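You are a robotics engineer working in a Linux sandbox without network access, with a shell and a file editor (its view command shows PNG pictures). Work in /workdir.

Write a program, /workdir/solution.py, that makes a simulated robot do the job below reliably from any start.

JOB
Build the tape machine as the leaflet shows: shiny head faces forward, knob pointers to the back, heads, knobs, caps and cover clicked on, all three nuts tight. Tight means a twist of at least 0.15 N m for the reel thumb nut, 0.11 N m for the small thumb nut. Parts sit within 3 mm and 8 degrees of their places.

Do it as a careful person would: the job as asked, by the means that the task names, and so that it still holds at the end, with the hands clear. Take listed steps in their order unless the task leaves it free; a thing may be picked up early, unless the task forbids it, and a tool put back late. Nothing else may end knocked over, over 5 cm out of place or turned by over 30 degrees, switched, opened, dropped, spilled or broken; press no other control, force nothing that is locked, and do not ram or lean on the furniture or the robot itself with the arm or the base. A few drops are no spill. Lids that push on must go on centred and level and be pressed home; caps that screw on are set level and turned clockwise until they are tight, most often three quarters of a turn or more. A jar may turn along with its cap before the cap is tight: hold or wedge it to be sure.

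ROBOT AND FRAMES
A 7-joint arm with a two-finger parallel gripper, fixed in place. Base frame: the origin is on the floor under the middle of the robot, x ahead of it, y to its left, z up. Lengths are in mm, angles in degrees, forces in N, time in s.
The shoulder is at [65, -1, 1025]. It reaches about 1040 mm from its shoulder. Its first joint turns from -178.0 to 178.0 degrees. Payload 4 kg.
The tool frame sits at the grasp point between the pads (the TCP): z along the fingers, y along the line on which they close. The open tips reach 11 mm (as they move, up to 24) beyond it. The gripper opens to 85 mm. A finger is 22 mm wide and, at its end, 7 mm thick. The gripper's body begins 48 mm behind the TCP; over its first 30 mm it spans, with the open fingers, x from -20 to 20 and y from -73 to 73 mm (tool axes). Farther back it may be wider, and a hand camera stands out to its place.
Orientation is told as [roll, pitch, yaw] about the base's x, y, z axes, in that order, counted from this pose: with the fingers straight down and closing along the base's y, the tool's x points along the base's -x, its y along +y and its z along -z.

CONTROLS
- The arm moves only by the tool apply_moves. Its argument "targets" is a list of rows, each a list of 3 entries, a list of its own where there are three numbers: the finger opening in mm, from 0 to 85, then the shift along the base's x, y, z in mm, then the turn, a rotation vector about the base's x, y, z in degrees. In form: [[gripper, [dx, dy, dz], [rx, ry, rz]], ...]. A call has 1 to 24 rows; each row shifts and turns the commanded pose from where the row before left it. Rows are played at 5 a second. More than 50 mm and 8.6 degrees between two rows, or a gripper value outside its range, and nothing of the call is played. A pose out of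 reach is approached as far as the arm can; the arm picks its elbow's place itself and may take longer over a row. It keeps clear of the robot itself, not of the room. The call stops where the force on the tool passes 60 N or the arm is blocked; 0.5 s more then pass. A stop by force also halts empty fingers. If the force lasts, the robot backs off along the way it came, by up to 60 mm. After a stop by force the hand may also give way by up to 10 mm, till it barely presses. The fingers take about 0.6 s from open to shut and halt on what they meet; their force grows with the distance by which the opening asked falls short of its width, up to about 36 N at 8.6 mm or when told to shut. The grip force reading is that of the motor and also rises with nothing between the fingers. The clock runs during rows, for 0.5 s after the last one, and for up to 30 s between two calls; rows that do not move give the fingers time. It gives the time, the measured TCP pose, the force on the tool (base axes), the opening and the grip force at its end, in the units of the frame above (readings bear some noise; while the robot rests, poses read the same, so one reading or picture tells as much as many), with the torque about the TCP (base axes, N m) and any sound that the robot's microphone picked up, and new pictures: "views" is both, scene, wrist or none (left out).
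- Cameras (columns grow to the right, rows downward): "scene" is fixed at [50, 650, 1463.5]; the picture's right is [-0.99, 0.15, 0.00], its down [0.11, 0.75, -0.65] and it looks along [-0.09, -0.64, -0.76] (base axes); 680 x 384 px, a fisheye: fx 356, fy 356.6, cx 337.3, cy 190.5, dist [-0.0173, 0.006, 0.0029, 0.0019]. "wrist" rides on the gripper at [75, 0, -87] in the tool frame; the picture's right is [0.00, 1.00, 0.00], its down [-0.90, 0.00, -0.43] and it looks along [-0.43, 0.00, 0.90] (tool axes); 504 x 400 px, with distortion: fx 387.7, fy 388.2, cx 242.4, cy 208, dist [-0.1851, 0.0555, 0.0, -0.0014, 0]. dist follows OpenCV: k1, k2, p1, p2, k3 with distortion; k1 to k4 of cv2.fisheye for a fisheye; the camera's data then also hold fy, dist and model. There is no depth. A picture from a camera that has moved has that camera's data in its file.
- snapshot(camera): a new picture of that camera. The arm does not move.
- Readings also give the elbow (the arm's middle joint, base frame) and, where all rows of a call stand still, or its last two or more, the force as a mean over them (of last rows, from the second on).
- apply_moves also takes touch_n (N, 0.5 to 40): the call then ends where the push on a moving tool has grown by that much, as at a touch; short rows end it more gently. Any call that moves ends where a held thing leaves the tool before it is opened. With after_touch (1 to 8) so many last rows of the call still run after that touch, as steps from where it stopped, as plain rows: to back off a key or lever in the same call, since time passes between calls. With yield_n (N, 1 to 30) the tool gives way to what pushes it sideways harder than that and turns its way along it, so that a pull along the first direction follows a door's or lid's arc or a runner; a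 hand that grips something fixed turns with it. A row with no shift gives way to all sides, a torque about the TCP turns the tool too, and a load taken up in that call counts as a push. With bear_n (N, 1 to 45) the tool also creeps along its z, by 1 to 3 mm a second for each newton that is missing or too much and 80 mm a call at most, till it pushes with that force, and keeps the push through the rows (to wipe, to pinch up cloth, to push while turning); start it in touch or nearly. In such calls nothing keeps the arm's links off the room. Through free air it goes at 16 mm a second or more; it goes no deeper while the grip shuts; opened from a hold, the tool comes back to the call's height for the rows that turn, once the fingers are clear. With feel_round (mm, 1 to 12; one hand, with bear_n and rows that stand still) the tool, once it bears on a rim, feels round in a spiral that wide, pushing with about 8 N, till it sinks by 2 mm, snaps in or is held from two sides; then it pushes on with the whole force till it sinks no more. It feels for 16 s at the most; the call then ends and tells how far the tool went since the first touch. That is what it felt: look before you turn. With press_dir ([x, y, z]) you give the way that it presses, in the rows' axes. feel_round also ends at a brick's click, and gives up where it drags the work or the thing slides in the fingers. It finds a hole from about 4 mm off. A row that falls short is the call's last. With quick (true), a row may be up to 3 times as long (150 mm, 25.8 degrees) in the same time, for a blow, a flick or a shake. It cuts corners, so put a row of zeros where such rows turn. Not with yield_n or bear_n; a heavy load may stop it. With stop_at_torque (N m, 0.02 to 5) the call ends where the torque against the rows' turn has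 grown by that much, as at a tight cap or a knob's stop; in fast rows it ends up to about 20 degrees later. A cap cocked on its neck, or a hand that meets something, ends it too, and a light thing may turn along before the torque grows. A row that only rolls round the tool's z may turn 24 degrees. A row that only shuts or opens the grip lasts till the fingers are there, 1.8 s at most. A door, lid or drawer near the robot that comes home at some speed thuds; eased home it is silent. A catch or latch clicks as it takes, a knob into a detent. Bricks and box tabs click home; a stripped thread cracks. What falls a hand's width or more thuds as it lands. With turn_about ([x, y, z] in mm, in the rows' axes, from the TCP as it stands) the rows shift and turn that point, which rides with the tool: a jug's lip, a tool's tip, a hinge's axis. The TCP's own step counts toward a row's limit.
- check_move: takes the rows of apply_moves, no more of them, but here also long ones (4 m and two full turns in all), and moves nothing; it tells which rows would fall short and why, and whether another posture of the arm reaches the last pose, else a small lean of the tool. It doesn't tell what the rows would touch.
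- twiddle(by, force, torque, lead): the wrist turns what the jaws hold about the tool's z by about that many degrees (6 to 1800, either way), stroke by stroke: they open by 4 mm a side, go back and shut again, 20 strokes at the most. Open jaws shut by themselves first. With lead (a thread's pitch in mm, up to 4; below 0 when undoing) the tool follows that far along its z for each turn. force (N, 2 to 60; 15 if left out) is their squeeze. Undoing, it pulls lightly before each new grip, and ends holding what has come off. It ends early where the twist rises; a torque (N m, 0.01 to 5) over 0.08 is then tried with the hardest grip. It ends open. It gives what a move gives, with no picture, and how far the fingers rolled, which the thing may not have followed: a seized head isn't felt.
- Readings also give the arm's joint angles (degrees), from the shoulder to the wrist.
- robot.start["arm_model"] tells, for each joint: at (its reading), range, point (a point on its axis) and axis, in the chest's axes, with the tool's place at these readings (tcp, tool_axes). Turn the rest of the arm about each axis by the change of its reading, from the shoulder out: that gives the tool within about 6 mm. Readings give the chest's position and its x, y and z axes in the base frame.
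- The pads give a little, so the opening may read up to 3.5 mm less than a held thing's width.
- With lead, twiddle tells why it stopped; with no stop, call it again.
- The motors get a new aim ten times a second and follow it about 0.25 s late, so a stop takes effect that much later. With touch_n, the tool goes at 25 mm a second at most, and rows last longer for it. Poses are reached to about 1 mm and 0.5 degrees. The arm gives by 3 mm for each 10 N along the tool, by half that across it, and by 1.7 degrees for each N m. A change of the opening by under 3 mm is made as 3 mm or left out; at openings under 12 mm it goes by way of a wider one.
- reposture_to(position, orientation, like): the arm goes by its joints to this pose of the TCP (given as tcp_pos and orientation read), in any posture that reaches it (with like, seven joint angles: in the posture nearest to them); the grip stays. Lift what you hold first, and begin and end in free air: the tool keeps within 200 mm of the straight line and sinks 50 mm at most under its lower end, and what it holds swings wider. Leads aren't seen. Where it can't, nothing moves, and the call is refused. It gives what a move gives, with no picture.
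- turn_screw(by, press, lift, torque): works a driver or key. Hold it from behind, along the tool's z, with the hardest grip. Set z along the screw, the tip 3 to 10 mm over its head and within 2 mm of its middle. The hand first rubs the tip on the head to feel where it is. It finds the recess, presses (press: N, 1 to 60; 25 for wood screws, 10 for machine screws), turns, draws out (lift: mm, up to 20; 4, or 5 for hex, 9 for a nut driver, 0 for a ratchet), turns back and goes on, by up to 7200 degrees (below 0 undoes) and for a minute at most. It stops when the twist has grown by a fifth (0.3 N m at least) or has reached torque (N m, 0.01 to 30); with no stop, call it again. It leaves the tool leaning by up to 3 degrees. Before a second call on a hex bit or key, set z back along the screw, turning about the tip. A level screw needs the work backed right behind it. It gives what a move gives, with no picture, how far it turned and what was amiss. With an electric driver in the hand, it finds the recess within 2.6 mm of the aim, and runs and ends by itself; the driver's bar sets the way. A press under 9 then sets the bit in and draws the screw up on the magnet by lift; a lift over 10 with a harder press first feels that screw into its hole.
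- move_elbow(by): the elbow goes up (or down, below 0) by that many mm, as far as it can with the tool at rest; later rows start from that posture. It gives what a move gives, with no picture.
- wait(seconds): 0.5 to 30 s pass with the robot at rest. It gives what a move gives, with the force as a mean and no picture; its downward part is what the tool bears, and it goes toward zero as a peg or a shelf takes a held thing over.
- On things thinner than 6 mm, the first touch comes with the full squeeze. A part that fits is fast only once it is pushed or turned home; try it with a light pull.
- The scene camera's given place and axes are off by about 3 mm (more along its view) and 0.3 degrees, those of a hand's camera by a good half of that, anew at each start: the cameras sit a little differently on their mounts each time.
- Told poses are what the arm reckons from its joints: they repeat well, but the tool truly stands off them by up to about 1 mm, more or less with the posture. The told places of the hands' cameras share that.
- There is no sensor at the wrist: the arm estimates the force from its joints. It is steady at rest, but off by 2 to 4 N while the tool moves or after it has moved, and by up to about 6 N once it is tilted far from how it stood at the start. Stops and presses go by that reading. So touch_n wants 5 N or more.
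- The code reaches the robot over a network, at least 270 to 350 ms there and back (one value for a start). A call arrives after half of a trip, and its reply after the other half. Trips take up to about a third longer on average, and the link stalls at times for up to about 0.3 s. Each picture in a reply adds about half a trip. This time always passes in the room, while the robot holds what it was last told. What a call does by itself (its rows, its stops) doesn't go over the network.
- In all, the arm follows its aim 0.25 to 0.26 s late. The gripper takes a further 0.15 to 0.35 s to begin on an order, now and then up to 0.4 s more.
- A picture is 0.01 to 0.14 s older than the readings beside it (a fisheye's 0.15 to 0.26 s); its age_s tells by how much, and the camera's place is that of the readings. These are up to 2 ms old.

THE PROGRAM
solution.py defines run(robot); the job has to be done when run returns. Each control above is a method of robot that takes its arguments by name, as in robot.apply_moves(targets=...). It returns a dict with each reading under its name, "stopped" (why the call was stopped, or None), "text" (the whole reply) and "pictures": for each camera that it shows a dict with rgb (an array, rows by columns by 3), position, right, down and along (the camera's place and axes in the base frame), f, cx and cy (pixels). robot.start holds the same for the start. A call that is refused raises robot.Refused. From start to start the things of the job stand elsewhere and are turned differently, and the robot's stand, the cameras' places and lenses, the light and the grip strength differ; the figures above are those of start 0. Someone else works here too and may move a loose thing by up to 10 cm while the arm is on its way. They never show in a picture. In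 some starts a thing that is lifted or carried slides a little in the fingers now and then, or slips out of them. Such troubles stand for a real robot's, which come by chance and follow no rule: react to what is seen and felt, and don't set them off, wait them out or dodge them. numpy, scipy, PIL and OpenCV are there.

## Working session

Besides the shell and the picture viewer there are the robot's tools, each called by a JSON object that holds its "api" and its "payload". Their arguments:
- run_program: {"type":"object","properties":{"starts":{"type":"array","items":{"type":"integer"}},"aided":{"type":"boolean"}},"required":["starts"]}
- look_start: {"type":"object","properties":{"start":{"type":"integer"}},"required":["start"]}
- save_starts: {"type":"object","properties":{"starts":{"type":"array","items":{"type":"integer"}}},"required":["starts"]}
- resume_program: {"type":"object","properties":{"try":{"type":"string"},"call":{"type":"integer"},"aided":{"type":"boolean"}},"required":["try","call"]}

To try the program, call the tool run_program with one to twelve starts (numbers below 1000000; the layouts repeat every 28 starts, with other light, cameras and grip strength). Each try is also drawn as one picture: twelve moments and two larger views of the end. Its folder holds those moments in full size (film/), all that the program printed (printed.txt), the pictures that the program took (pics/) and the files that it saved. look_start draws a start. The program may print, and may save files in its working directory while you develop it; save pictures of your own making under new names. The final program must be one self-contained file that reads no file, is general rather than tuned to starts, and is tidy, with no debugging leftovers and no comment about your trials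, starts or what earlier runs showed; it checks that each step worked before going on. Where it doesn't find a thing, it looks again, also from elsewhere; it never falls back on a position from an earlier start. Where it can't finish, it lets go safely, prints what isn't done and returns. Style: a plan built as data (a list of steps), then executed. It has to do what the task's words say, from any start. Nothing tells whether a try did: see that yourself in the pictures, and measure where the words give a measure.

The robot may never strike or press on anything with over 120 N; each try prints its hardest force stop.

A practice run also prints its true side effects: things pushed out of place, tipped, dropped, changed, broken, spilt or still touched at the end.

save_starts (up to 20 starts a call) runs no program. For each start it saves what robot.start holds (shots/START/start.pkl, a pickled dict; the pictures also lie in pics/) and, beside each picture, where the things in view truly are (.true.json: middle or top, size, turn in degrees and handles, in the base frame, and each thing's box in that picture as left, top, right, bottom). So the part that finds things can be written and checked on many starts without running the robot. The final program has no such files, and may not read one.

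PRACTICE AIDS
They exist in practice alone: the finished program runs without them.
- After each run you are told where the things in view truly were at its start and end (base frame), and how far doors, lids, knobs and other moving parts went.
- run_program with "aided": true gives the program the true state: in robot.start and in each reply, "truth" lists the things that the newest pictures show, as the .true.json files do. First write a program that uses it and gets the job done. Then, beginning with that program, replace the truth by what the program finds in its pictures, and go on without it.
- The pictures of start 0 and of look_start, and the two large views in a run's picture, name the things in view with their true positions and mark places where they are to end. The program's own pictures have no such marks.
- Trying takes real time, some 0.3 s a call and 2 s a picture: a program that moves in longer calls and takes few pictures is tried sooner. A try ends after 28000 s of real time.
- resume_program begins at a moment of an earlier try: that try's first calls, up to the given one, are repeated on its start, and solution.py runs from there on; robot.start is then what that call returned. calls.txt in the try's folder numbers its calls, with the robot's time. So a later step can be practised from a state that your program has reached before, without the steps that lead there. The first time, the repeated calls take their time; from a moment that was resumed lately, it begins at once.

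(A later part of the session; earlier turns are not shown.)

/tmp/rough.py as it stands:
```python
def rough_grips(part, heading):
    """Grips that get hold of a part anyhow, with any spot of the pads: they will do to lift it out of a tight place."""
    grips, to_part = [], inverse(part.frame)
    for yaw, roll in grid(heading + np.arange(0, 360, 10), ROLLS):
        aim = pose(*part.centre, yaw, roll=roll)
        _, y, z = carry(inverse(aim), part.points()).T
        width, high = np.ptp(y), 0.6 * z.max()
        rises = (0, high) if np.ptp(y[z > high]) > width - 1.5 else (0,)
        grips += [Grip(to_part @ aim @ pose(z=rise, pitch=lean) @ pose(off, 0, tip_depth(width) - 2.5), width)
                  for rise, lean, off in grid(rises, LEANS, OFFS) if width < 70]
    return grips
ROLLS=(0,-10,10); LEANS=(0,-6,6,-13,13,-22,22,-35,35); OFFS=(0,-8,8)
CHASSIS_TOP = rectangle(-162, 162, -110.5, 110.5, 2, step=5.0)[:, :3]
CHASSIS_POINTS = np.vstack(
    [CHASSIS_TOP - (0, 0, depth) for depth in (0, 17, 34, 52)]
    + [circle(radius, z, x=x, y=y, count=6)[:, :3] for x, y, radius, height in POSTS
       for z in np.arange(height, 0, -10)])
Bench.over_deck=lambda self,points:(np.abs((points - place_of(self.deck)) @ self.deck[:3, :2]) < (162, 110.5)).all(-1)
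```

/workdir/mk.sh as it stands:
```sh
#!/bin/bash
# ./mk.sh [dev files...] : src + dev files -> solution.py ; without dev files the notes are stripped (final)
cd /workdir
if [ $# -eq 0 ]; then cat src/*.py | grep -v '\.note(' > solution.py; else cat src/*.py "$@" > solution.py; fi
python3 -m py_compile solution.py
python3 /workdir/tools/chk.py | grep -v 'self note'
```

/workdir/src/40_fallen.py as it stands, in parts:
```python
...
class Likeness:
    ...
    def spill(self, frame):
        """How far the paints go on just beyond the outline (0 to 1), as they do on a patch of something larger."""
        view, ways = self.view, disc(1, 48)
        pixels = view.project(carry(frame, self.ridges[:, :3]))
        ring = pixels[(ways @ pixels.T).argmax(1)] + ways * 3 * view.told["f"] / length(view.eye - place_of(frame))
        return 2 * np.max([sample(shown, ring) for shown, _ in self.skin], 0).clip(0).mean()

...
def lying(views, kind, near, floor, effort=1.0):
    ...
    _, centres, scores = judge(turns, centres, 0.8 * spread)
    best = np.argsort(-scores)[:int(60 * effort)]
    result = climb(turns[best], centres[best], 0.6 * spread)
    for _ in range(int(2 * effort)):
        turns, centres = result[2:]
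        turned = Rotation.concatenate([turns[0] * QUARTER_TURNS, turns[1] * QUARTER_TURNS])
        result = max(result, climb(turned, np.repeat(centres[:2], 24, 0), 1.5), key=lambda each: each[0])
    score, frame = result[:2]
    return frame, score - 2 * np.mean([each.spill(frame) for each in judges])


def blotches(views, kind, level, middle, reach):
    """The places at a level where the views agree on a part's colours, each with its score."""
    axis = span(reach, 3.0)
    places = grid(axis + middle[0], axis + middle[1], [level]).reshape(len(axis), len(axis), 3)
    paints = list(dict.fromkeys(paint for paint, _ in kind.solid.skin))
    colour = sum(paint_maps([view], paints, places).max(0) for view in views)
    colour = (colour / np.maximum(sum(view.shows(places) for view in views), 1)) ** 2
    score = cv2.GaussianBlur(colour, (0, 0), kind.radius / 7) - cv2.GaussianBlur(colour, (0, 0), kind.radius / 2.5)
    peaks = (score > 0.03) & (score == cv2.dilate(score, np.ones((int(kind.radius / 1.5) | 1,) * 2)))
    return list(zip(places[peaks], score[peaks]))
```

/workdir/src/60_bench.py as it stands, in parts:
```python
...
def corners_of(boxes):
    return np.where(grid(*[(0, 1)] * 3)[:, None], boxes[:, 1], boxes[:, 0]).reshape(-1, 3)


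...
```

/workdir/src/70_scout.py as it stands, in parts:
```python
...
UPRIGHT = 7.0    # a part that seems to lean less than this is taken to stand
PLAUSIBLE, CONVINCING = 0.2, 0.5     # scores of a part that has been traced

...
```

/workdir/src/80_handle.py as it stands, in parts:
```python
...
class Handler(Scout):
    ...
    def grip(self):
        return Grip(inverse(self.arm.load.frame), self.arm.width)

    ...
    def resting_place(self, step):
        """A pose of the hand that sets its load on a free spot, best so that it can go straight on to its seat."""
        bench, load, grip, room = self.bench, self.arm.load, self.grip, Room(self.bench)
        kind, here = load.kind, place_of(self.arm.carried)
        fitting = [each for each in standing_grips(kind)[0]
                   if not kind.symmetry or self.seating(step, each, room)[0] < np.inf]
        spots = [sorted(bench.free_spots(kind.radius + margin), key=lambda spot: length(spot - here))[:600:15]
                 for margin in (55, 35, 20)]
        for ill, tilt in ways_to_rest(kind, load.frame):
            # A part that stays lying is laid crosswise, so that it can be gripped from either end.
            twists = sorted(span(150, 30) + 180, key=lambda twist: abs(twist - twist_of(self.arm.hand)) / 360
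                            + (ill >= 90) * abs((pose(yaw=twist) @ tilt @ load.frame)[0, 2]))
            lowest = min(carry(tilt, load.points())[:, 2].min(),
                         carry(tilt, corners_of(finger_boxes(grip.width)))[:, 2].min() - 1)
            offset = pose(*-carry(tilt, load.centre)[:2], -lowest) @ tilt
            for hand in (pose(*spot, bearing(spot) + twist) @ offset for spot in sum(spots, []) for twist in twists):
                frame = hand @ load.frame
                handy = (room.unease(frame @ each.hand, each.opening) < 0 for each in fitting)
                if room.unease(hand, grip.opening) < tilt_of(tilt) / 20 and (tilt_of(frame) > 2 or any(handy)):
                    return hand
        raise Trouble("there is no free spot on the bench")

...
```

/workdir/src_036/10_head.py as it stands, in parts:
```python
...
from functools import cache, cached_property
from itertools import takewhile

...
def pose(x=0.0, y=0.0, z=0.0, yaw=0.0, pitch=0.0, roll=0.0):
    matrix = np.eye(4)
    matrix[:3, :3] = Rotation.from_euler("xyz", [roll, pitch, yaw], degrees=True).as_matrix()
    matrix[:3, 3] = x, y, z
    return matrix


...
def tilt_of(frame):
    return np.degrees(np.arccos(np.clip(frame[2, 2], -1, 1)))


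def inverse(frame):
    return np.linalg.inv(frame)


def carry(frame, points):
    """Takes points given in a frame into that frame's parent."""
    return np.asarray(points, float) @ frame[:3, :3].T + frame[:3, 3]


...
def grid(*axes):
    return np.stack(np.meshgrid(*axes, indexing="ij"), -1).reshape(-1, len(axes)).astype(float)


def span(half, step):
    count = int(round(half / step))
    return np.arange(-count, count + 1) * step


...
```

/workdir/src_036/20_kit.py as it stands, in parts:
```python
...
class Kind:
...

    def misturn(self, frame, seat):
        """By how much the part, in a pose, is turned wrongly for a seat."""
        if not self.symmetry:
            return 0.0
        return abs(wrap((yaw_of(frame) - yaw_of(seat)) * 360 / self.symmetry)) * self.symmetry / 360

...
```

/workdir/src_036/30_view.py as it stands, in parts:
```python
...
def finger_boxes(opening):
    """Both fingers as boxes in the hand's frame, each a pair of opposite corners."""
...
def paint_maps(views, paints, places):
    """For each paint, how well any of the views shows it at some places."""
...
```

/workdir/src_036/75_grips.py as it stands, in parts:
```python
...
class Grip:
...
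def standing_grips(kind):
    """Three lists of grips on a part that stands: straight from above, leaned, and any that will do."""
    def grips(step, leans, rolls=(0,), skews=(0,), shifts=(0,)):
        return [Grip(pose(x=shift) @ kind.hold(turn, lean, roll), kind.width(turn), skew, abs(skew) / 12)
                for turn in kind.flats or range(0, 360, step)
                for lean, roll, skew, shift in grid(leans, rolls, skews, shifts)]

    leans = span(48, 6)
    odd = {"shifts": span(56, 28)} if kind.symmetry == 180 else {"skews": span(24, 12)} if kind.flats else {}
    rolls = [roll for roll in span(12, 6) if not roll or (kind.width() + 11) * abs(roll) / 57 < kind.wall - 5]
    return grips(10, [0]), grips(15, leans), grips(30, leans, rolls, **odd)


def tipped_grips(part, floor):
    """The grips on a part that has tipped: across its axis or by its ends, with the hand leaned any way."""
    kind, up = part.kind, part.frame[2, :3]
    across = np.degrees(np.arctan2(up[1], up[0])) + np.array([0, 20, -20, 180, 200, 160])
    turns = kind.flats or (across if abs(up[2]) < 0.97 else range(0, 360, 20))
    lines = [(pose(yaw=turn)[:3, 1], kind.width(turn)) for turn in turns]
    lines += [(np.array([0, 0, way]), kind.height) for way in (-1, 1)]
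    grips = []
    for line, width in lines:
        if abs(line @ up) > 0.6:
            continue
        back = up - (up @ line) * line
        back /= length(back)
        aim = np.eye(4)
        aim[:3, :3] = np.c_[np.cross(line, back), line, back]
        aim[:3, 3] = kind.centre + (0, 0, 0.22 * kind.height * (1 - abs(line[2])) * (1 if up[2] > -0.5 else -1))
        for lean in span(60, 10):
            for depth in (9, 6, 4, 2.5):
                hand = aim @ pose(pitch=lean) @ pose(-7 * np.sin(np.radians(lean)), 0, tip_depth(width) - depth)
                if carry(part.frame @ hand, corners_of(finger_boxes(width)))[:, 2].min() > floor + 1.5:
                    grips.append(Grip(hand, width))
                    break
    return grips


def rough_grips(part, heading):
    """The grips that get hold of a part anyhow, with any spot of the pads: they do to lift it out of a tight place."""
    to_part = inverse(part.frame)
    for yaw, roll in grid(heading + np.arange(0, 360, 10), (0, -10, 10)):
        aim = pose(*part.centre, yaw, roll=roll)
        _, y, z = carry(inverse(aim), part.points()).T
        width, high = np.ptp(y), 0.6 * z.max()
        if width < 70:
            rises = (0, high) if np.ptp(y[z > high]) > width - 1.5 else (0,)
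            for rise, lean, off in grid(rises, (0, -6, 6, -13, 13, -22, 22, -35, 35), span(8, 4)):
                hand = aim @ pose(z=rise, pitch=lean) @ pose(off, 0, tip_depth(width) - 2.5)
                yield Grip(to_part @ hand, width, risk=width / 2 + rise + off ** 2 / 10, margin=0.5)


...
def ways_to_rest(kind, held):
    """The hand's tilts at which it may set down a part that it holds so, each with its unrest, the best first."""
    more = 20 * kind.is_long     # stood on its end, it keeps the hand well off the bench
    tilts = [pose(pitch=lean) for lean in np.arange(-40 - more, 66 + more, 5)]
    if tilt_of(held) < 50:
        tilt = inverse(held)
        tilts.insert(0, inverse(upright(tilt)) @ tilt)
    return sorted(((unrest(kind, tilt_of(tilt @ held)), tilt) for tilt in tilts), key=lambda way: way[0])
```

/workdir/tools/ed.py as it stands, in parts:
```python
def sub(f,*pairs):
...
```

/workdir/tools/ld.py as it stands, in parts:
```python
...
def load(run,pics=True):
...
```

```bash
cd /workdir; cat dev/e12.py; echo ------; cat dev/e13.py; echo ------; cat dev/rec.py; echo -----; cat tools/ed.py; echo ----; cat tools/nt.sh tools/seg.sh; ls tools dev runs | head -150
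```

```text
# ---- dev runner: start numbers >= 500000 drop parts on purpose
real_run=run
def run(robot):
    st=int(os.getcwd().split('start')[-1].split('_')[0]); rb=Rec(robot); rng=np.random.default_rng(st); me=[]
    def note(s,*a):
        if not me: me.append(s)
        if isinstance(a[0],Step):
            s.dropped=False
            if not s.bench.built: save_state(s,rb)
            pickle.dump((s.arm.lens,s.tone,s.bench,PLAN.index(a[0])),open(f'bench{rb.n}.pkl','wb')) if False else None
        if a[0]=='TROUBLE' and str(a[1])!='DROPPED' and 'not stand on' not in str(a[1]): print(len(s.bench.built),rb.n,str(a[1])[4:44],end='; ')
        if a[0]=='examined':
            k=PLAN[len(s.bench.built)].kind; c=[t for t in s.arm.reply.get('truth') or [] if t['name']==k.name]
            if c: t=min(c,key=lambda t:length(np.array(t['centre'])-a[1])); a=(*a,'TRUE',(np.array(t['centre'])-a[1]).round(1),t.get('tilt'))
        rb.note(*[round(float(x),2) if isinstance(x,(float,np.floating)) else x for x in a])
    Builder.note=note
    if st>=500000:
        bring=Builder.bring
        def dropping(s,step):
            if s.dropped or rng.random()>(1 if step.kind is SMALL_NUT else DROP if st<600000 else .3): return bring(s,step)
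            s.dropped=True; A=s.arm; move=A.move
            if st>=600000:
                k=step.kind; D=s.bench.deck
                for _ in range(200):
                    side=rng.integers(4); r=min(k.size[:2])/2+rng.uniform(1.5,5); u=rng.uniform(-.9,.9)
                    c=[(162+r,112*u),(-162-r,112*u),(162*u,112+r),(162*u,-112-r)][side]
                    yaw=yaw_of(D)+(0 if side<2 else 90)+180*rng.integers(2)
                    h=pose(yaw=yaw,pitch=rng.choice([0,0,35,-35])*(k.radius<20)); p=carry(D,(*c,18))
                    h=pose(*(p-carry(h,A.load.centre)))@h
                    if Room(s.bench).unease(h,A.width+12)<0 and all(length(o.centre[:2]-p[:2])>o.kind.radius+k.radius+3 for o in s.bench.loose): break
                else: return bring(s,step)
                s.go(raised(h,40)); A.move(h,rest=2); A.unload(); A.set_fingers(A.width+12); raise Trouble('DROPPED')
            def cut(*poses,**kw):
                del A.move
                rows=A.rows(poses,48.); k=int(rng.uniform(0.2,1)*len(rows)); w=min(85.,A.width+12)
                spin=rng.normal(0,3.,3)*(1,1,0)*(rng.random()<.6)
                rows=rows[:k]+[[w,r[1],np.clip(np.array(r[2])*.5+spin,-4.9,4.9).tolist()] for r in (rows+A.still(2))[k:k+2]]
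                for f in range(0,len(rows),24): A.call('apply_moves',targets=rows[f:f+24],views='none')
                A.opening=w; A.unload(); raise Trouble('DROPPED')
            A.move=cut
            try: return bring(s,step)
            finally: A.__dict__.pop('move',None)
        Builder.bring=dropping
    real_run(rb)
    if me: me[0].arm.move(me[0].arm.hand,look=True)
    print('cpu',round(time.process_time()),'calls',rb.n)
DROP=.45
------

# ---- dev runner: one step from a resumed moment
CASES={616038:('029',11,(166,482)),616004:('029',10,(479,511)),616062:('029',3,(337,82))}
def run(robot):
    st=int(os.getcwd().split('start')[-1].split('_')[0][:6]); rb=Rec(robot); r,i,at=CASES[st]
    def note(s,*a):
        if a[0]=='TROUBLE': print(rb.n,str(a[1])[4:44],end='; ')
        rb.note(*[round(float(x),2) if isinstance(x,(float,np.floating)) else x for x in a])
    Builder.note=note
    S=pickle.load(open(f'/workdir/runs/{r}_start{st}/state.pkl','rb')); K={s.kind.name:s.kind for s in PLAN}
    b=Builder(rb); need=[s.kind for s in PLAN[i+1:]]
    b.bench=Bench(S['deck'],S['leaflet'],S['bare'],[Part(K[n],f,s) for n,f,s in S['loose'] if K[n] in need]); b.bench.built=PLAN[:i]
    b.arm.lens[:]=S['lens']; b.tone=S['tone']; b.arm.left_at=np.array([*at,750.]); b.back_off()
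    try: b.persist(b.mount,PLAN[i]); print('OK')
    except Trouble as t: print('FAILED',t)
    b.arm.move(b.arm.hand,look=True)
    print('cpu',round(time.process_time()),'calls',rb.n)
------

# ---- dev only
import pickle, time, os, traceback
np.set_printoptions(suppress=True,precision=2,linewidth=200)
class Rec:
    def __init__(s,robot,verbose=False):
        s.r=robot; s.start=robot.start; s.Refused=robot.Refused; s.n=0; s.truth={}; s.verbose=verbose
        s.f=open('calls.log','w'); s.p=open('replies.pkl','wb'); s.keep('start',{},robot.start)
    def keep(s,name,kw,r):
        for t in r.get('truth',[]) or []: s.truth[(t['name'],tuple(t['centre']))]=t
        q=dict(r); q['pictures']={k:{**v,'rgb':cv2.imencode('.jpg',np.ascontiguousarray(v['rgb']),[1,97,cv2.IMWRITE_JPEG_SAMPLING_FACTOR,cv2.IMWRITE_JPEG_SAMPLING_FACTOR_444])[1]} for k,v in (r.get('pictures') or {}).items() if k=='wrist'}
        pickle.dump((s.n,name,kw,q),s.p); s.p.flush()
        k={a:b for a,b in kw.items() if a not in('targets','views')}
        if 'targets' in kw: k['d']=np.round(np.sum([t[1] for t in kw['targets']],0),1).tolist(); k['g']=round(kw['targets'][-1][0],1); k['n']=len(kw['targets'])
        known=('t:','tcp_pos','orientation','force:','mean force','torque:','gripper_width','finger_force','joint angles','elbow','chest','joints allow','pictures','stops so far')
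        ex=' | '.join(l for l in r.get('text','').split('\n') if l and not l.startswith(known))
        line=f"{s.n} t{r.get('t')} {name.replace('apply_moves','mv')} {k} -> {r.get('tcp_pos')} {r.get('orientation')} F{r.get('force')} w{r.get('gripper_width')} ff{r.get('finger_force')} {'PIC ' if q['pictures'] else ''}{ex}".replace("'",'').replace(', ',',')
        s.f.write(line+'\n'); s.f.flush()
        if s.verbose: print(line)
    def note(s,*a): s.f.write('## '+' '.join(map(str,a))+'\n'); s.f.flush()
    def __getattr__(s,name):
        def f(**kw):
            r=getattr(s.r,name)(**kw); s.n+=1; s.keep(name,kw,r); return r
        return f
def save_state(S,rb,name='state.pkl'):
    B=S.bench
    pickle.dump(dict(lens=S.arm.lens,tone=S.tone,deck=B.deck,leaflet=B.leaflet,bare=B.bare,loose=[(p.kind.name,p.frame,p.score) for p in B.loose],built=len(B.built),call=rb.n,truth=list(rb.truth.values())),open(name,'wb'))
-----
def sub(f,*pairs):
    import glob
    p=glob.glob(f'/workdir/src/{f}*.py')[0]; s=open(p).read()
    for a,b in zip(pairs[::2],pairs[1::2]):
        if isinstance(a,tuple):
            i=s.index(a[0]); j=s.index(a[1],i+1) if a[1] else len(s); s=s[:i]+b+s[j:]
        else:
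            assert s.count(a)==1,(s.count(a),a); s=s.replace(a,b)
    open(p,'w').write(s)
----
#!/bin/bash
# notes of a run, one line per step
grep '^##' /workdir/runs/$1/calls.log | sed 's/## //' | tr '\n' ';' | sed 's/step /\n/g; s/  */ /g; s/\[ /[/g; s/ \]/]/g' | grep -E "${2:-.}" | sed "s/ 0\.\]/]/g; s/ -0\.\]/]/g" | cut -c1-${3:-420}; echo
#!/bin/bash
# seg.sh RUN from to : compact calls
awk -v a=$2 -v b=$3 '/^[0-9]/{n=$1} n>=a&&n<=b' /workdir/runs/$1/calls.log | sed 's/stopped in row [0-9]*: the force on the tool changed by as much.*/TOUCH/; s/d: \[0,0,0\],//; s/ mv / /; s/; the commanded pose.*//' | cut -c1-${4:-215}
dev:
base.py
cal008.pkl
cal11.pkl
e1.py
e10.py
e11.py
e12.py
e13.py
e2.py
e3.py
e4.py
e5.py
e6.py
e7.py
e8.py
e9.py
exam.pkl
examfeat.pkl
examfit.pkl
guess.pkl
m11.npy
rec.py
s7033.pkl
state.pkl

runs:
002_start1
004_start11
005_start11
005_start5
006_start11
007_start11
008_start0
008_start1
008_start2
008_start3
008_start4
008_start5
008_start6
008_start7
008_start8
008_start9
009_start0
010_start0
010_start13
011_start0
011_start13
012_start0
012_start13
013_start13
014_start13
015_start13
016_start2801
016_start2802
016_start2803
016_start2804
016_start2805
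016_start2806
016_start2807
016_start2808
016_start2809
016_start2810
016_start2811
016_start2812
017_start2801
017_start2802
017_start2803
017_start2804
017_start2805
017_start2806
017_start2807
017_start2808
017_start2809
017_start2810
017_start2811
017_start2812
018_start2814
018_start2815
018_start2816
018_start2817
018_start2818
018_start2819
018_start2820
018_start2821
019_start2813
019_start504022
020_start2842
020_start2843
020_start2844
020_start2845
020_start2846
020_start2847
020_start2848
020_start2849
020_start2850
020_start2851
020_start2852
020_start2853
024_start504026
024_start504027
024_start504028
024_start504029
024_start504030
024_start504031
024_start504032
024_start504033
024_start504034
024_start504035
024_start504036
024_start504037
025_start7010
025_start7011
025_start7012
025_start7013
025_start7014
025_start7015
025_start7016
025_start7017
025_start7018
025_start7019
025_start7020
025_start7021
026_start504038
026_start504040
026_start504042
026_start504044
026_start504046
026_start504048
026_start616001
026_start616004
026_start616007
026_start616022
026_start616024
026_start616026
027_start504048
027_start616001
027_start616004
027_start616032
027_start616033
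027_start616035
027_start616038
027_start616041
027_start616044
027_start616060
028_start504048
028_start504053
028_start504056
028_start616035
028_start616038
```

```bash
cd /workdir; cat tools/mc3.py; echo; echo ------; cat tools/gx.py; echo -----; cat tools/at.py; ls runs | tail -15
```

```text
exec(open('/workdir/tools/ld.py').read())
import time,collections
if 'rough_grips' not in globals(): exec(open('/tmp/rough.py').read())
exec(sys.argv[2] if len(sys.argv)>2 else '')
K={s.kind.name:s.kind for s in PLAN}
class R: start=load_n('024_start504029',2)[0][3]
res=collections.Counter(); T=[]; left=[]
for case in pickle.load(open(f'/tmp/hard{sys.argv[1]}.pkl','rb')):
    run_,i,where,tilt,frame,loose=case
    S=pickle.load(open(run_,'rb')); b=Builder(R); b.note=lambda *a:None
    b.bench=B=Bench(S['deck'],S['leaflet'],S['bare'],[Part(K[n],f) for n,f in loose]); B.built=PLAN[:i]
    p=Part(PLAN[i].kind,frame); room=Room(B,p); t=time.time()
    G=list(rough_grips(p,yaw_of(B.deck))); c=[room.unease(g.on(p),g.opening,g.margin) for g in G]; T.append(time.time()-t)
    ok=min(c,default=np.inf)<np.inf; r='rough'
    if not ok:
        try: r='top' if b.choose_shove(p).on_top else 'shove'
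        except Trouble: r='none'
        except AttributeError: r='none'
        left.append(case); print(r,where,p.kind.name,tilt,carry(inverse(B.deck),p.centre).round(),round(distance_out(p.centre)),i,flush=True)
    res[where,r]+=1
print(sorted(res.items()),np.mean(T),max(T)); pickle.dump(left,open(f'/tmp/left{sys.argv[1]}.pkl','wb'))

------
# dev/guess.pkl: for each first look round of a trace: the guesses with raw score and spill, and the close fit
exec(open('/workdir/tools/pv.py').read())
import re
from multiprocessing import Pool
cv2.setNumThreads(0)
SP=Likeness.spill; Likeness.spill=lambda s,f:0.0
def one(run):
    txt=open(f'/workdir/runs/{run}/calls.log').read(); out=[]
    if '## guesses' not in txt: return out
    R=load(run,False); S=state(run); B=S.bench; loose=list(B.loose); n=0; P=[]; first=False; ev=[]
    for l in txt.split('\n'):
        if l.startswith('## step'): i=[k for k,s in enumerate(PLAN) if str(s)==l[3:].strip()][0]
        elif l.startswith('## TROUBLE'): P=[]; first='DROPPED' in l or 'slipped' in l; last=np.array(R[n][3]['tcp_pos'])
        elif l.startswith('## guesses') and first: ev.append((i,last,P,n)); first=False; P=[]
        elif l and l[0]!='#':
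            n=int(l.split()[0])
            if ' PIC' in l: P.append(n)
    for i,last,P,n in ev:
        k=PLAN[i].kind
        V=[RV({**r,'pictures':{'wrist':{**r['pictures']['wrist'],'rgb':cv2.imdecode(r['pictures']['wrist']['rgb'],1)}}},S.arm.lens).balance(S.tone) for r in (R[p][3] for p in P)]
        B.built=PLAN[:i]; need=[s.kind for s in PLAN[i+1:]]; B.loose=[copy(p) for p in loose if p.kind in need]
        if not V: continue
        T={tuple(t['centre']) for p in range(P[0],min(n+5,len(R))) for t in R[p][3].get('truth') or [] if t['name']==k.name}
        T=[np.array(t) for t in T if all(length(t-m.centre)>5 for m in B.mounted())]
        if not(k in(SMALL_NUT,ERASE_HEAD,LEVEL_KNOB,EMPTY_REEL,COVER,PLATTER,GUIDE_ROLLER,PINCH_ROLLER)): continue
        for v in V: B.weed(v)
        G=[]
        for p in B.suspects(V,k,np.r_[last[:2],B.floor(last)],220)[:10]:
            W=[v for v in V if v.shows(p[None])[0] and not B.hides(p,v.eye)]
            if not W: continue
            f,s=lying(W,k,p,B.floor(p),.4); c=carry(f,k.centre)
            G.append((c,s,np.mean([SP(Likeness(v,k.solid),f) for v in W]),B.is_taken(c),min([length(c-t) for t in T],default=-1),len(W)))
        out.append((run,n,k.name,G))
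    return out
runs=[f.split('/')[3] for f in sorted(glob.glob('/workdir/runs/03[57]_*/calls.log')+glob.glob('/workdir/runs/02[678]_*/calls.log'))]
with Pool(2) as P: o=sum(P.map(one,runs,1),[])
pickle.dump(o,open('/workdir/dev/guess.pkl','wb')); print(len(o))
-----
# at.py RUN:call RUN:a-b ... -> v/a.png (pictures of those calls)
exec(open('/workdir/tools/ld.py').read())
ims=[]; C={}
for a in sys.argv[3:]:
    run,n=a.split(':'); lo,hi=(n.split('-')*2)[:2]
    if run not in C: C[run]=load(run,False)
    for n,_,_,r in C[run][int(lo):int(hi)+1]:
        if 'wrist' in r['pictures']:
            im=cv2.imdecode(r['pictures']['wrist']['rgb'],1)[...,::-1]; s=float(sys.argv[2]); im=cv2.resize((255*(im/255.)**.8).astype(np.uint8),None,fx=s,fy=s,interpolation=cv2.INTER_AREA)
            cv2.putText(im,f'{run[-6:]}:{n}',(3,14),0,.45,(0,255,255),1); ims.append(im)
cv2.imwrite('/workdir/v/a.png',mont(ims,int(sys.argv[1])))
036_start7028
036_start7029
036_start7030
036_start7031
036_start7032
036_start7033
037_start504089
037_start504090
037_start504093
037_start504097
037_start504101
037_start504104
037_start616089
037_start616094
037_start7033
```

```bash
cd /workdir; cat > /tmp/e.py <<'EOF'
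exec(open('/workdir/tools/ed.py').read())
sub('40',
'''    return frame, score - 2 * np.mean([each.spill(frame) for each in judges])
''','''    return frame, score - min(0.35, 2 * np.mean([each.spill(frame) for each in judges]))
''',
'''    colour = sum(paint_maps([view], paints, places).max(0) for view in views)
''','''    colour = sum((paint_maps([view], paints, places).max(0) for view in views), np.zeros(places.shape[:2]))
''')
sub('70','PLAUSIBLE, CONVINCING = 0.2, 0.5 ','PLAUSIBLE, CONVINCING = 0.25, 0.55 ')
sub('75',
'''    grips = []
    for line, width in lines:
        if abs(line @ up) > 0.6:
            continue
''','''    grips = []
    for (line, width), shift in product(lines, kind.holds(28)):
        if abs(line @ up) > 0.6:
            continue
''',
'''        aim[:3, 3] = kind.centre + (0, 0, 0.22''','''        aim[:3, 3] = kind.centre + (shift, 0, 0.22''',
'''                    grips.append(Grip(hand, width))
''','''                    grips.append(Grip(hand, width, risk=abs(shift) / 7))
''',
'''    odd = {"shifts": span(56, 28)} if kind.symmetry == 180 else''','''    odd = {"shifts": kind.holds(28)} if kind.is_long else''',
('''    to_part = inverse(part.frame)''','''        width, high ='''),
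'''    kind, to_part = part.kind, inverse(part.frame)
    yaws = heading + np.arange(0, 360, 10)
    if kind.is_long:
        yaws = np.degrees(np.arctan2(part.frame[1, 0], part.frame[0, 0])) + np.array([0, 180])
    for yaw, roll, shift in grid(yaws, (0, -10, 10), kind.holds(14)):
        aim = pose(*carry(part.frame, kind.centre + (shift, 0, 0)), yaw, roll=roll)
        points = carry(inverse(aim), part.points())
        _, y, z = points[np.abs(points[:, 0]) < 20].T
''',
'''risk=width / 2 + rise + off ** 2 / 10, margin=0.5)''','''0.0, width / 2 + rise + off ** 2 / 10 + abs(shift) / 14, 0.5)''',
'''    if tilt_of(held) < 50:
''','''    tilts += [pose(roll=-34), pose(roll=34)] * kind.is_long
    if tilt_of(held) < 50:
''')
sub('20',
'''    def misturn(self''','''    def holds(self, step):
        """How far along x from its middle the part can be gripped."""
        return span(56 * self.is_long, step)

    def misturn(self''')
sub('10','from itertools import takewhile','from itertools import product, takewhile')
sub('80',
'''            lowest = min(carry(tilt, load.points())[:, 2].min(),
                         carry(tilt, corners_of(finger_boxes(grip.width)))[:, 2].min() - 1)
''','''            fingers = corners_of(np.vstack([finger_boxes(grip.width), finger_boxes(grip.opening)]))
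            lowest = min(carry(tilt, load.points())[:, 2].min(), carry(tilt, fingers)[:, 2].min() - 1)
''')
EOF
python3 /tmp/e.py; sed -n 55,95p src/75_grips.py; cat tools/ld.py; cat tools/mc2.py; cat tools/chk.py
```

```text
                    grips.append(Grip(hand, width, risk=abs(shift) / 7))
                    break
    return grips


def rough_grips(part, heading):
    """The grips that get hold of a part anyhow, with any spot of the pads: they do to lift it out of a tight place."""
    kind, to_part = part.kind, inverse(part.frame)
    yaws = heading + np.arange(0, 360, 10)
    if kind.is_long:
        yaws = np.degrees(np.arctan2(part.frame[1, 0], part.frame[0, 0])) + np.array([0, 180])
    for yaw, roll, shift in grid(yaws, (0, -10, 10), kind.holds(14)):
        aim = pose(*carry(part.frame, kind.centre + (shift, 0, 0)), yaw, roll=roll)
        points = carry(inverse(aim), part.points())
        _, y, z = points[np.abs(points[:, 0]) < 20].T
        width, high = np.ptp(y), 0.6 * z.max()
        if width < 70:
            rises = (0, high) if np.ptp(y[z > high]) > width - 1.5 else (0,)
            for rise, lean, off in grid(rises, (0, -6, 6, -13, 13, -22, 22, -35, 35), span(8, 4)):
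                hand = aim @ pose(z=rise, pitch=lean) @ pose(off, 0, tip_depth(width) - 2.5)
                yield Grip(to_part @ hand, width, 0.0, width / 2 + rise + off ** 2 / 10 + abs(shift) / 14, 0.5)


def unrest(kind, tilt):
    """How ill a part ends that is let go at a tilt: below 90 it stands up, and it is better lying than upside down."""
    tipping = np.degrees(np.arctan2(kind.size[0], kind.height))
    tilt = min(tilt, 180 - tilt) if kind.either_way else tilt
    return tilt if tilt < tipping - (22 if tipping < 65 else 3) else 90 + abs(tilt - 90)


def ways_to_rest(kind, held):
    """The hand's tilts at which it may set down a part that it holds so, each with its unrest, the best first."""
    more = 20 * kind.is_long     # stood on its end, it keeps the hand well off the bench
    tilts = [pose(pitch=lean) for lean in np.arange(-40 - more, 66 + more, 5)]
    tilts += [pose(roll=-34), pose(roll=34)] * kind.is_long
    if tilt_of(held) < 50:
        tilt = inverse(held)
        tilts.insert(0, inverse(upright(tilt)) @ tilt)
    return sorted(((unrest(kind, tilt_of(tilt @ held)), tilt) for tilt in tilts), key=lambda way: way[0])
import pickle,glob,sys,os
os.environ.setdefault('OMP_NUM_THREADS','1')
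exec(''.join(open(f).read() for f in sorted(glob.glob('/workdir/src/*.py'))))
sys.path.insert(0,'/workdir/tools'); from mont import mont
np.set_printoptions(suppress=True,precision=2,linewidth=200)
def load(run,pics=True):
    f=open(f'/workdir/runs/{run}/replies.pkl','rb'); o=[]
    while True:
        try: n,name,kw,r=pickle.load(f)
        except Exception: return o
        if pics:
            for p in r['pictures'].values(): p['rgb']=cv2.imdecode(p['rgb'],1)
        if 'tcp_pos' not in r: r={**o[-1][3],'pictures':r['pictures'],'truth':r.get('truth')}
        o.append((n,name,kw,r))
def crop(v,outline,frame,size=230,half=None,draw=True):
    u=v.project(carry(frame,outline[:,:3])); c=(u.max(0)+u.min(0))/2; h=half or (u.max(0)-u.min(0)).max()*.8
    s=size/2/h; M=np.array([[s,0,size/2-s*c[0]],[0,s,size/2-s*c[1]]])
    im=cv2.warpAffine(np.ascontiguousarray(v.told['rgb'][...,::-1]),M,(size,size),flags=cv2.INTER_CUBIC)
    im=(255*(im/255.)**.7).astype(np.uint8)
    if draw:
        for p in (u-c)*s+size/2: cv2.circle(im,tuple((p*16).astype(int).tolist()),12,(0,255,0),-1,cv2.LINE_AA,4)
    return im
def RV(r,lens): return View(r['pictures']['wrist'],lens,pose(*r['tcp_pos'],*r['orientation'][::-1]),r['gripper_width'])
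def load_n(run,N):
    f=open(f'/workdir/runs/{run}/replies.pkl','rb'); o=[]
    for _ in range(N):
        try: n,name,kw,r=pickle.load(f)
        except Exception: break
        for p in r['pictures'].values(): p['rgb']=cv2.imdecode(p['rgb'],1)
        if 'tcp_pos' not in r: r={**o[-1][3],'pictures':r['pictures'],'truth':r.get('truth')}
        o.append((n,name,kw,r))
    return o
exec(open('/workdir/tools/ld.py').read())
import time,collections
K={s.kind.name:s.kind for s in PLAN}
rng=np.random.default_rng(int(sys.argv[1])); N=int(sys.argv[2])
runs=sorted(glob.glob('/workdir/runs/02[46]*/state.pkl'))
class R: start=load_n('024_start504029',2)[0][3]
out=[]; res=collections.Counter()
for it in range(N):
    run_=runs[rng.integers(len(runs))]; S=pickle.load(open(run_,'rb')); i=rng.integers(18); step=PLAN[i]; k=step.kind
    b=Builder(R); b.note=lambda *a:None
    need=[s.kind for s in PLAN[i+1:]]; loose=[]
    for n,f,s in S['loose']:
        if K[n] in need: need.remove(K[n]); loose.append(Part(K[n],f,s))
    b.bench=B=Bench(S['deck'],S['leaflet'],S['bare'],loose); B.built=PLAN[:i]
    room=Room(B); tree=KDTree(room.points)
    where=rng.choice(['wall','wall','deck','part']) if loose else 'wall'
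    for tr in range(3000):
        tilt=rng.choice([0,90,90,180]) if k.radius<20 else 0
        rot=pose(yaw=rng.uniform(0,360))@pose(roll=tilt)@pose(yaw=90*rng.integers(4))
        if where=='part':
            q=loose[rng.integers(len(loose))]; c=q.centre+np.r_[rng.uniform(-1,1,2)*(q.kind.radius+k.radius+10),0]
        else: c=carry(B.deck,np.r_[rng.uniform(-1,1,2)*(172+k.radius,122+k.radius),0])
        if bool(B.over_deck(c))!=(where=='deck'): continue
        f=pose(*c[:2],0)@rot@pose(*-k.centre); p=Part(k,f); p.frame=raised(f,B.floor(c)-p.points()[:,2].min())
        P=p.points(); L=np.abs(carry(inverse(B.deck),P)[:,:2]); dw=np.maximum(L[:,0]-162,L[:,1]-110).min()
        if where!='deck' and (dw<0 or not B.bears(P)): continue
        if where=='deck' and not B.over_deck(P).all(): continue
        if any(o.covers(x) for o in loose+B.mounted() for x in [p.centre]) or any(p.covers(x) and tilt!=90 for x in carry(B.deck,np.array(POSTS)[:,:3]*(1,1,0))): continue
        if any(o.contains(x) for o in loose+B.mounted() if length(o.centre-p.centre)<o.kind.radius+k.radius+10 for x in P[::3]): continue
        d=tree.query(P)[0].min()
        if where=='wall':
            if dw<4: break
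        elif 1<d<5 and KDTree(room.points[:,:2]).query(p.centre[:2])[0]>min(k.size[:2])/2-1: break
    else: continue
    g,_=b.choose_grip(p,step)
    res[str(where),bool(g)]+=1
    if not g: out.append((run_,i,str(where),int(tilt),p.frame,[(o.kind.name,o.frame) for o in loose]))
print(sorted(res.items())); pickle.dump(out,open(f'/tmp/hard{sys.argv[1]}.pkl','wb'))
import ast,builtins,sys,symtable
src=open('/workdir/solution.py').read(); top=symtable.symtable(src,'s','exec')
known={s.get_name() for s in top.get_symbols() if s.is_assigned() or s.is_imported()}|set(dir(builtins)); used=set()
def walk(t):
    for s in t.get_symbols():
        if s.is_referenced() and (s.is_global() or t is top):
            used.add(s.get_name())
            if s.get_name() not in known: print('UNDEFINED',s.get_name(),'in',t.get_name())
    for c in t.get_children(): walk(c)
walk(top)
tree=ast.parse(src); attrs={n.attr for n in ast.walk(tree) if isinstance(n,ast.Attribute)}
defs={n.name for n in ast.walk(tree) if isinstance(n,ast.FunctionDef)}|{n.attr for n in ast.walk(tree) if isinstance(n,ast.Attribute) and isinstance(n.ctx,ast.Store)}|{n.target.id for n in ast.walk(tree) if isinstance(n,ast.AnnAssign)}
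for n in ast.walk(tree):
    if isinstance(n,ast.Attribute):
        v=n.value; o=v.id if isinstance(v,ast.Name) else v.attr if isinstance(v,ast.Attribute) else None
        if o in('self','arm','bench','kind','step','part','view','grip','S','A','load') and n.attr not in defs: print('NO ATTR',o,n.attr,n.lineno)
if len(sys.argv)>1: print('unused:',sorted((known-set(dir(builtins))-used)|{d for d in defs if d not in attrs and d not in used and not d.startswith('__')}))
```

```bash
cd /workdir; sed -i "s/^CASES=.*/CASES={504090:('037',11,(535,103)),504104:('037',11,(498,138)),504101:('037',11,(598,150)),504097:('037',15,(595,-71))}/" dev/e13.py; ./mk.sh dev/rec.py dev/e13.py; tools/seg.sh 037_start504090 552 558; echo; tools/seg.sh 037_start504104 497 503; echo;  tools/seg.sh 037_start504101 542 548; echo; tools/seg.sh 037_start504097 853 858; ls runs/037_start504090; sed -n 554,558p runs/037_start504090/calls.txt
```

```text
552 t1953.6 {d: [-0.4,-0.7,0.1],g: 36.0,n: 2} -> [328.2,400.0,765.3] [-0.1,0.2,-77.8] F[0.8,0.6,1.7] w36.0 ff0.0 
553 t1955.4 {g: 0.0,n: 3} -> [328.1,400.1,765.4] [0.2,-0.2,-78.3] F[0.9,-0.3,2.2] w28.1 ff41.0 PIC 
## closed 28.1 28
## gauge [-0.12 -0.25  0.  ] 0.2 0.81
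554 t1957.0 {d: [0.0,0.0,36.0],g: 0.0,n: 3} -> [328.1,400.3,801.6] [0.3,-0.2,-78.3] F[0.9,0.6,0.1] w28.1 ff40.4 
555 t1960.7 {d: [185.4,-285.1,93.9],g: 40.1,n: 11} -> [514.0,115.3,895.7] [2.7,-2.9,-93.9] F[0.1,-0.1,0.5] w39.7 ff0.0 
## TROUBLE DROPPED
556 t1963.0 {d: [-17.2,28.0,80.8],g: 85.0,n: 7} -> [496.6,142.9,976.8] [0.1,5.2,-58.2] F[0.4,0.0,1.4] w84.7 ff0.0 PIC 
557 t1966.4 {d: [41.7,-3.7,-0.3],g: 85.0,n: 12} -> [538.4,139.0,976.9] [-0.2,5.0,-133.0] F[0.7,0.4,2.0] w84.7 ff0.1 PIC 
558 t1970.1 {d: [5.2,-43.5,-0.4],g: 85.0,n: 13} -> [543.9,95.7,976.6] [0.0,5.0,146.7] F[0.7,2.5,2.3] w84.7 ff0.1 PIC 

497 t1598.0 {d: [0.5,0.5,-2.6],g: 36.0,n: 3} -> [321.0,329.6,765.5] [0.2,0.2,-89.6] F[-0.3,2.1,1.2] w36.0 ff0.1 PIC 
## low head cover [0.17 0.04 0.  ] 0.83
498 t1600.0 {g: 0.0,n: 3} -> [321.1,329.7,765.7] [0.2,0.2,-89.6] F[-0.4,2.0,1.2] w28.1 ff40.5 PIC 
## closed 28.1 28
## gauge [-0.03 -0.09  0.  ] 0.14 0.83
499 t1601.7 {d: [0.0,0.0,36.0],g: 0.0,n: 3} -> [320.8,329.6,802.3] [0.2,0.2,-89.6] F[0.0,2.1,-0.5] w28.1 ff39.9 
500 t1605.2 {d: [174.0,-189.1,93.3],g: 40.1,n: 11} -> [494.8,140.9,895.0] [-0.1,-0.3,-157.4] F[-1.2,2.8,2.1] w39.7 ff0.1 heard: thud
## TROUBLE DROPPED
501 t1609.9 {d: [-30.7,15.7,23.5],g: 85.0,n: 19} -> [465.3,156.2,918.9] [-0.1,5.3,-27.0] F[0.3,1.6,0.7] w84.7 ff0.1 PIC 
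502 t1613.3 {d: [36.5,18.3,-0.4],g: 85.0,n: 12} -> [501.3,174.1,919.0] [0.2,4.9,-102.2] F[-1.3,0.9,1.0] w84.7 ff0.1 PIC 
503 t1616.8 {d: [27.5,-34.4,-0.5],g: 85.0,n: 12} -> [528.6,140.3,918.5] [-0.2,4.8,177.9] F[-1.5,2.6,0.8] w84.7 ff0.1 PIC 

542 t1781.7 {d: [0.8,0.6,-1.9],g: 36.0,n: 3} -> [557.1,344.4,765.4] [0.1,0.3,149.8] F[-0.3,1.5,0.7] w35.9 ff0.0 PIC 
## low head cover [0.28 0.3  0.  ] 0.81
543 t1783.8 {g: 0.0,n: 3} -> [557.2,344.3,765.5] [-0.4,0.3,149.8] F[-0.1,1.4,0.7] w27.9 ff44.7 PIC 
## closed 27.9 28
## gauge [-0.09  0.24  0.  ] 0.08 0.8
544 t1785.4 {d: [0.0,0.0,36.0],g: 0.0,n: 3} -> [557.3,344.1,802.0] [-0.4,0.2,149.8] F[0.3,1.2,-1.5] w27.9 ff44.5 
545 t1789.8 {d: [6.4,-191.4,93.3],g: 39.9,n: 14} -> [563.8,153.2,892.9] [10.1,-1.3,-125.6] F[-0.1,2.1,0.7] w39.7 ff0.1 
## TROUBLE DROPPED
546 t1790.9 {d: [-0.3,0.2,2.1],g: 39.9,n: 1} -> [563.1,153.3,895.6] [10.1,-1.2,-125.5] F[0.3,1.5,-0.3] w39.7 ff0.1 
547 t1792.7 {d: [0.0,0.0,-0.0],g: 39.9,n: 1} -> [563.1,153.4,896.4] [10.1,-1.2,-125.6] F[0.0,1.4,-0.6] w39.7 ff0.0 
548 t1796.1 {d: [-21.6,19.2,80.1],g: 85.0,n: 13} -> [541.4,172.0,976.7] [0.2,4.8,-41.2] F[0.0,1.6,-0.3] w85.3 ff0.1 PIC 

853 t2938.4 {d: [-0.6,0.6,-0.5],g: 38.0,n: 2} -> [412.1,-292.6,778.8] [-0.1,0.2,-160.1] F[2.3,0.2,0.4] w37.6 ff0.0 
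854 t2940.3 {g: 0.0,n: 3} -> [411.3,-292.5,778.8] [0.3,0.2,-160.1] F[2.5,1.4,1.0] w29.2 ff42.6 PIC 
## closed 29.2 30
## gauge [-0.3  0.   0. ] 0.0 0.72
855 t2941.9 {d: [0.0,0.0,36.0],g: 0.0,n: 3} -> [411.9,-292.2,814.8] [0.4,0.2,-160.1] F[2.3,1.4,-0.4] w29.2 ff42.8 
856 t2945.9 {d: [199.9,263.5,108.0],g: 41.2,n: 10} -> [611.8,-29.6,923.5] [0.0,-0.1,-165.9] F[2.2,0.6,0.9] w41.1 ff0.0 
## TROUBLE DROPPED
857 t2950.7 {d: [-18.5,28.6,53.0],g: 85.0,n: 16} -> [593.3,-0.1,976.6] [-0.2,5.0,-56.2] F[2.3,0.5,0.7] w84.8 ff0.0 PIC 
858 t2954.2 {d: [41.6,-3.6,-0.1],g: 85.0,n: 12} -> [634.8,-3.8,976.2] [0.0,5.1,-131.3] F[2.1,0.7,1.3] w84.8 ff0.0 PIC 
calls.log
calls.txt
film
film.png
pics
printed.txt
replies.pkl
solution.py
state.pkl
554 1957.0 s apply_moves
555 1960.7 s apply_moves
556 1963.0 s apply_moves
557 1966.4 s apply_moves
558 1970.1 s apply_moves
```

{"api": "resume_program", "payload": {"try": "037_start504101", "call": 545, "aided": true}}

```text
start 504101: the program ran to its end; ended at 1975 s after 54 calls; force stops 0; side effects: none; picture: runs/038_start504101/film.png
truly, at the start (base frame, mm): tape machine chassis middle [604.0, 99.0, 792.0], turned -87.0 degrees; reel platter middle [778.0, 280.0, 745.0], turned 104.0 degrees; full reel middle [808.0, 441.0, 752.0], turned -66.0 degrees; guide roller middle [442.0, 395.0, 749.0], turned 12.0 degrees; reel platter middle [784.0, 5.0, 745.0], turned -43.0 degrees; empty reel middle [724.0, -183.0, 752.0], turned -123.0 degrees; guide roller middle [519.0, -311.0, 749.0], turned 4.0 degrees; rubber pinch roller middle [487.0, -240.0, 749.0], turned -59.0 degrees; reel thumb nut middle [769.0, 93.0, 747.0], turned -179.0 degrees; roller cap middle [450.0, 95.0, 746.0], turned 152.0 degrees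; speed knob middle [668.0, 491.0, 749.0], turned -122.0 degrees; reel thumb nut middle [550.0, -125.0, 747.0], turned 15.0 degrees; roller cap middle [451.0, -40.0, 746.0], turned 25.0 degrees; level knob middle [856.0, -319.0, 749.0], turned 158.0 degrees; erase head middle [545.0, 491.0, 750.0], turned -116.0 degrees; record head middle [435.0, -234.0, 750.0], turned 154.0 degrees
truly, at the end (base frame, mm): tape machine chassis middle [604.0, 99.0, 792.0], turned -87.0 degrees; reel platter middle [778.0, 280.0, 745.0], turned 104.0 degrees; full reel middle [808.0, 441.0, 752.0], turned -66.0 degrees; guide roller middle [575.0, -20.0, 809.0], turned -108.0 degrees; reel platter middle [784.0, 5.0, 745.0], turned -43.0 degrees; empty reel middle [724.0, -183.0, 752.0], turned -123.0 degrees; guide roller middle [564.0, 215.0, 809.0], turned 66.0 degrees; rubber pinch roller middle [527.0, 2.0, 809.0], turned 6.0 degrees; reel thumb nut middle [769.0, 93.0, 747.0], turned -179.0 degrees; roller cap middle [564.0, 216.0, 826.0], turned 78.0 degrees; speed knob middle [511.0, 213.0, 809.0], turned -86.0 degrees; reel thumb nut middle [550.0, -125.0, 747.0], turned 15.0 degrees; roller cap middle [574.0, -20.0, 825.0], turned 61.0 degrees; level knob middle [513.0, 165.0, 809.0], turned -88.0 degrees; small thumb nut middle [527.0, 2.0, 825.0], turned 80.0 degrees; head cover middle [552.0, 97.0, 828.0], turned 93.0 degrees
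21 head cover does not stand on the bench; OK
cpu 63 calls 54
```

```bash
cd /workdir; tools/nt.sh 038_start504101 . 2000; python3 tools/at.py 5 .6 038_start504101:0-60
```

```text
guesses [([599.0, 149.0, 812.0], np.float64(1.14))];examined [598.31 149.54 812.03] 89.66 1.07;rescue 0.0 232.52 0.34 False;closed 10.7 10;put down [555.72 -262.83 770.19] 239.56 34.0 56.0;TROUBLE the head cover does not stand on the bench;guesses [([557.0, -261.0, 746.0], np.float64(1.81))];examined [556.67 -261.32 745.82] 1.43 1.67;hover head cover [556.21 -261.19 740.] True 0.72 True 0.0;low head cover [0.55 0.] 0.82;closed 27.9 28;gauge [0.08 0.3] 0.3 0.81;gauge [-0.28 -0.24] 0.04 0.58;deck [0.01 0.04] 82 0.69;at [-0.26 0.49 1.47] 0.2;in grip True [0.98 -0.3 0.47];touch 0.56;press 0.46 True;result [-0.05 -0.17] 0.03 0.78;
```

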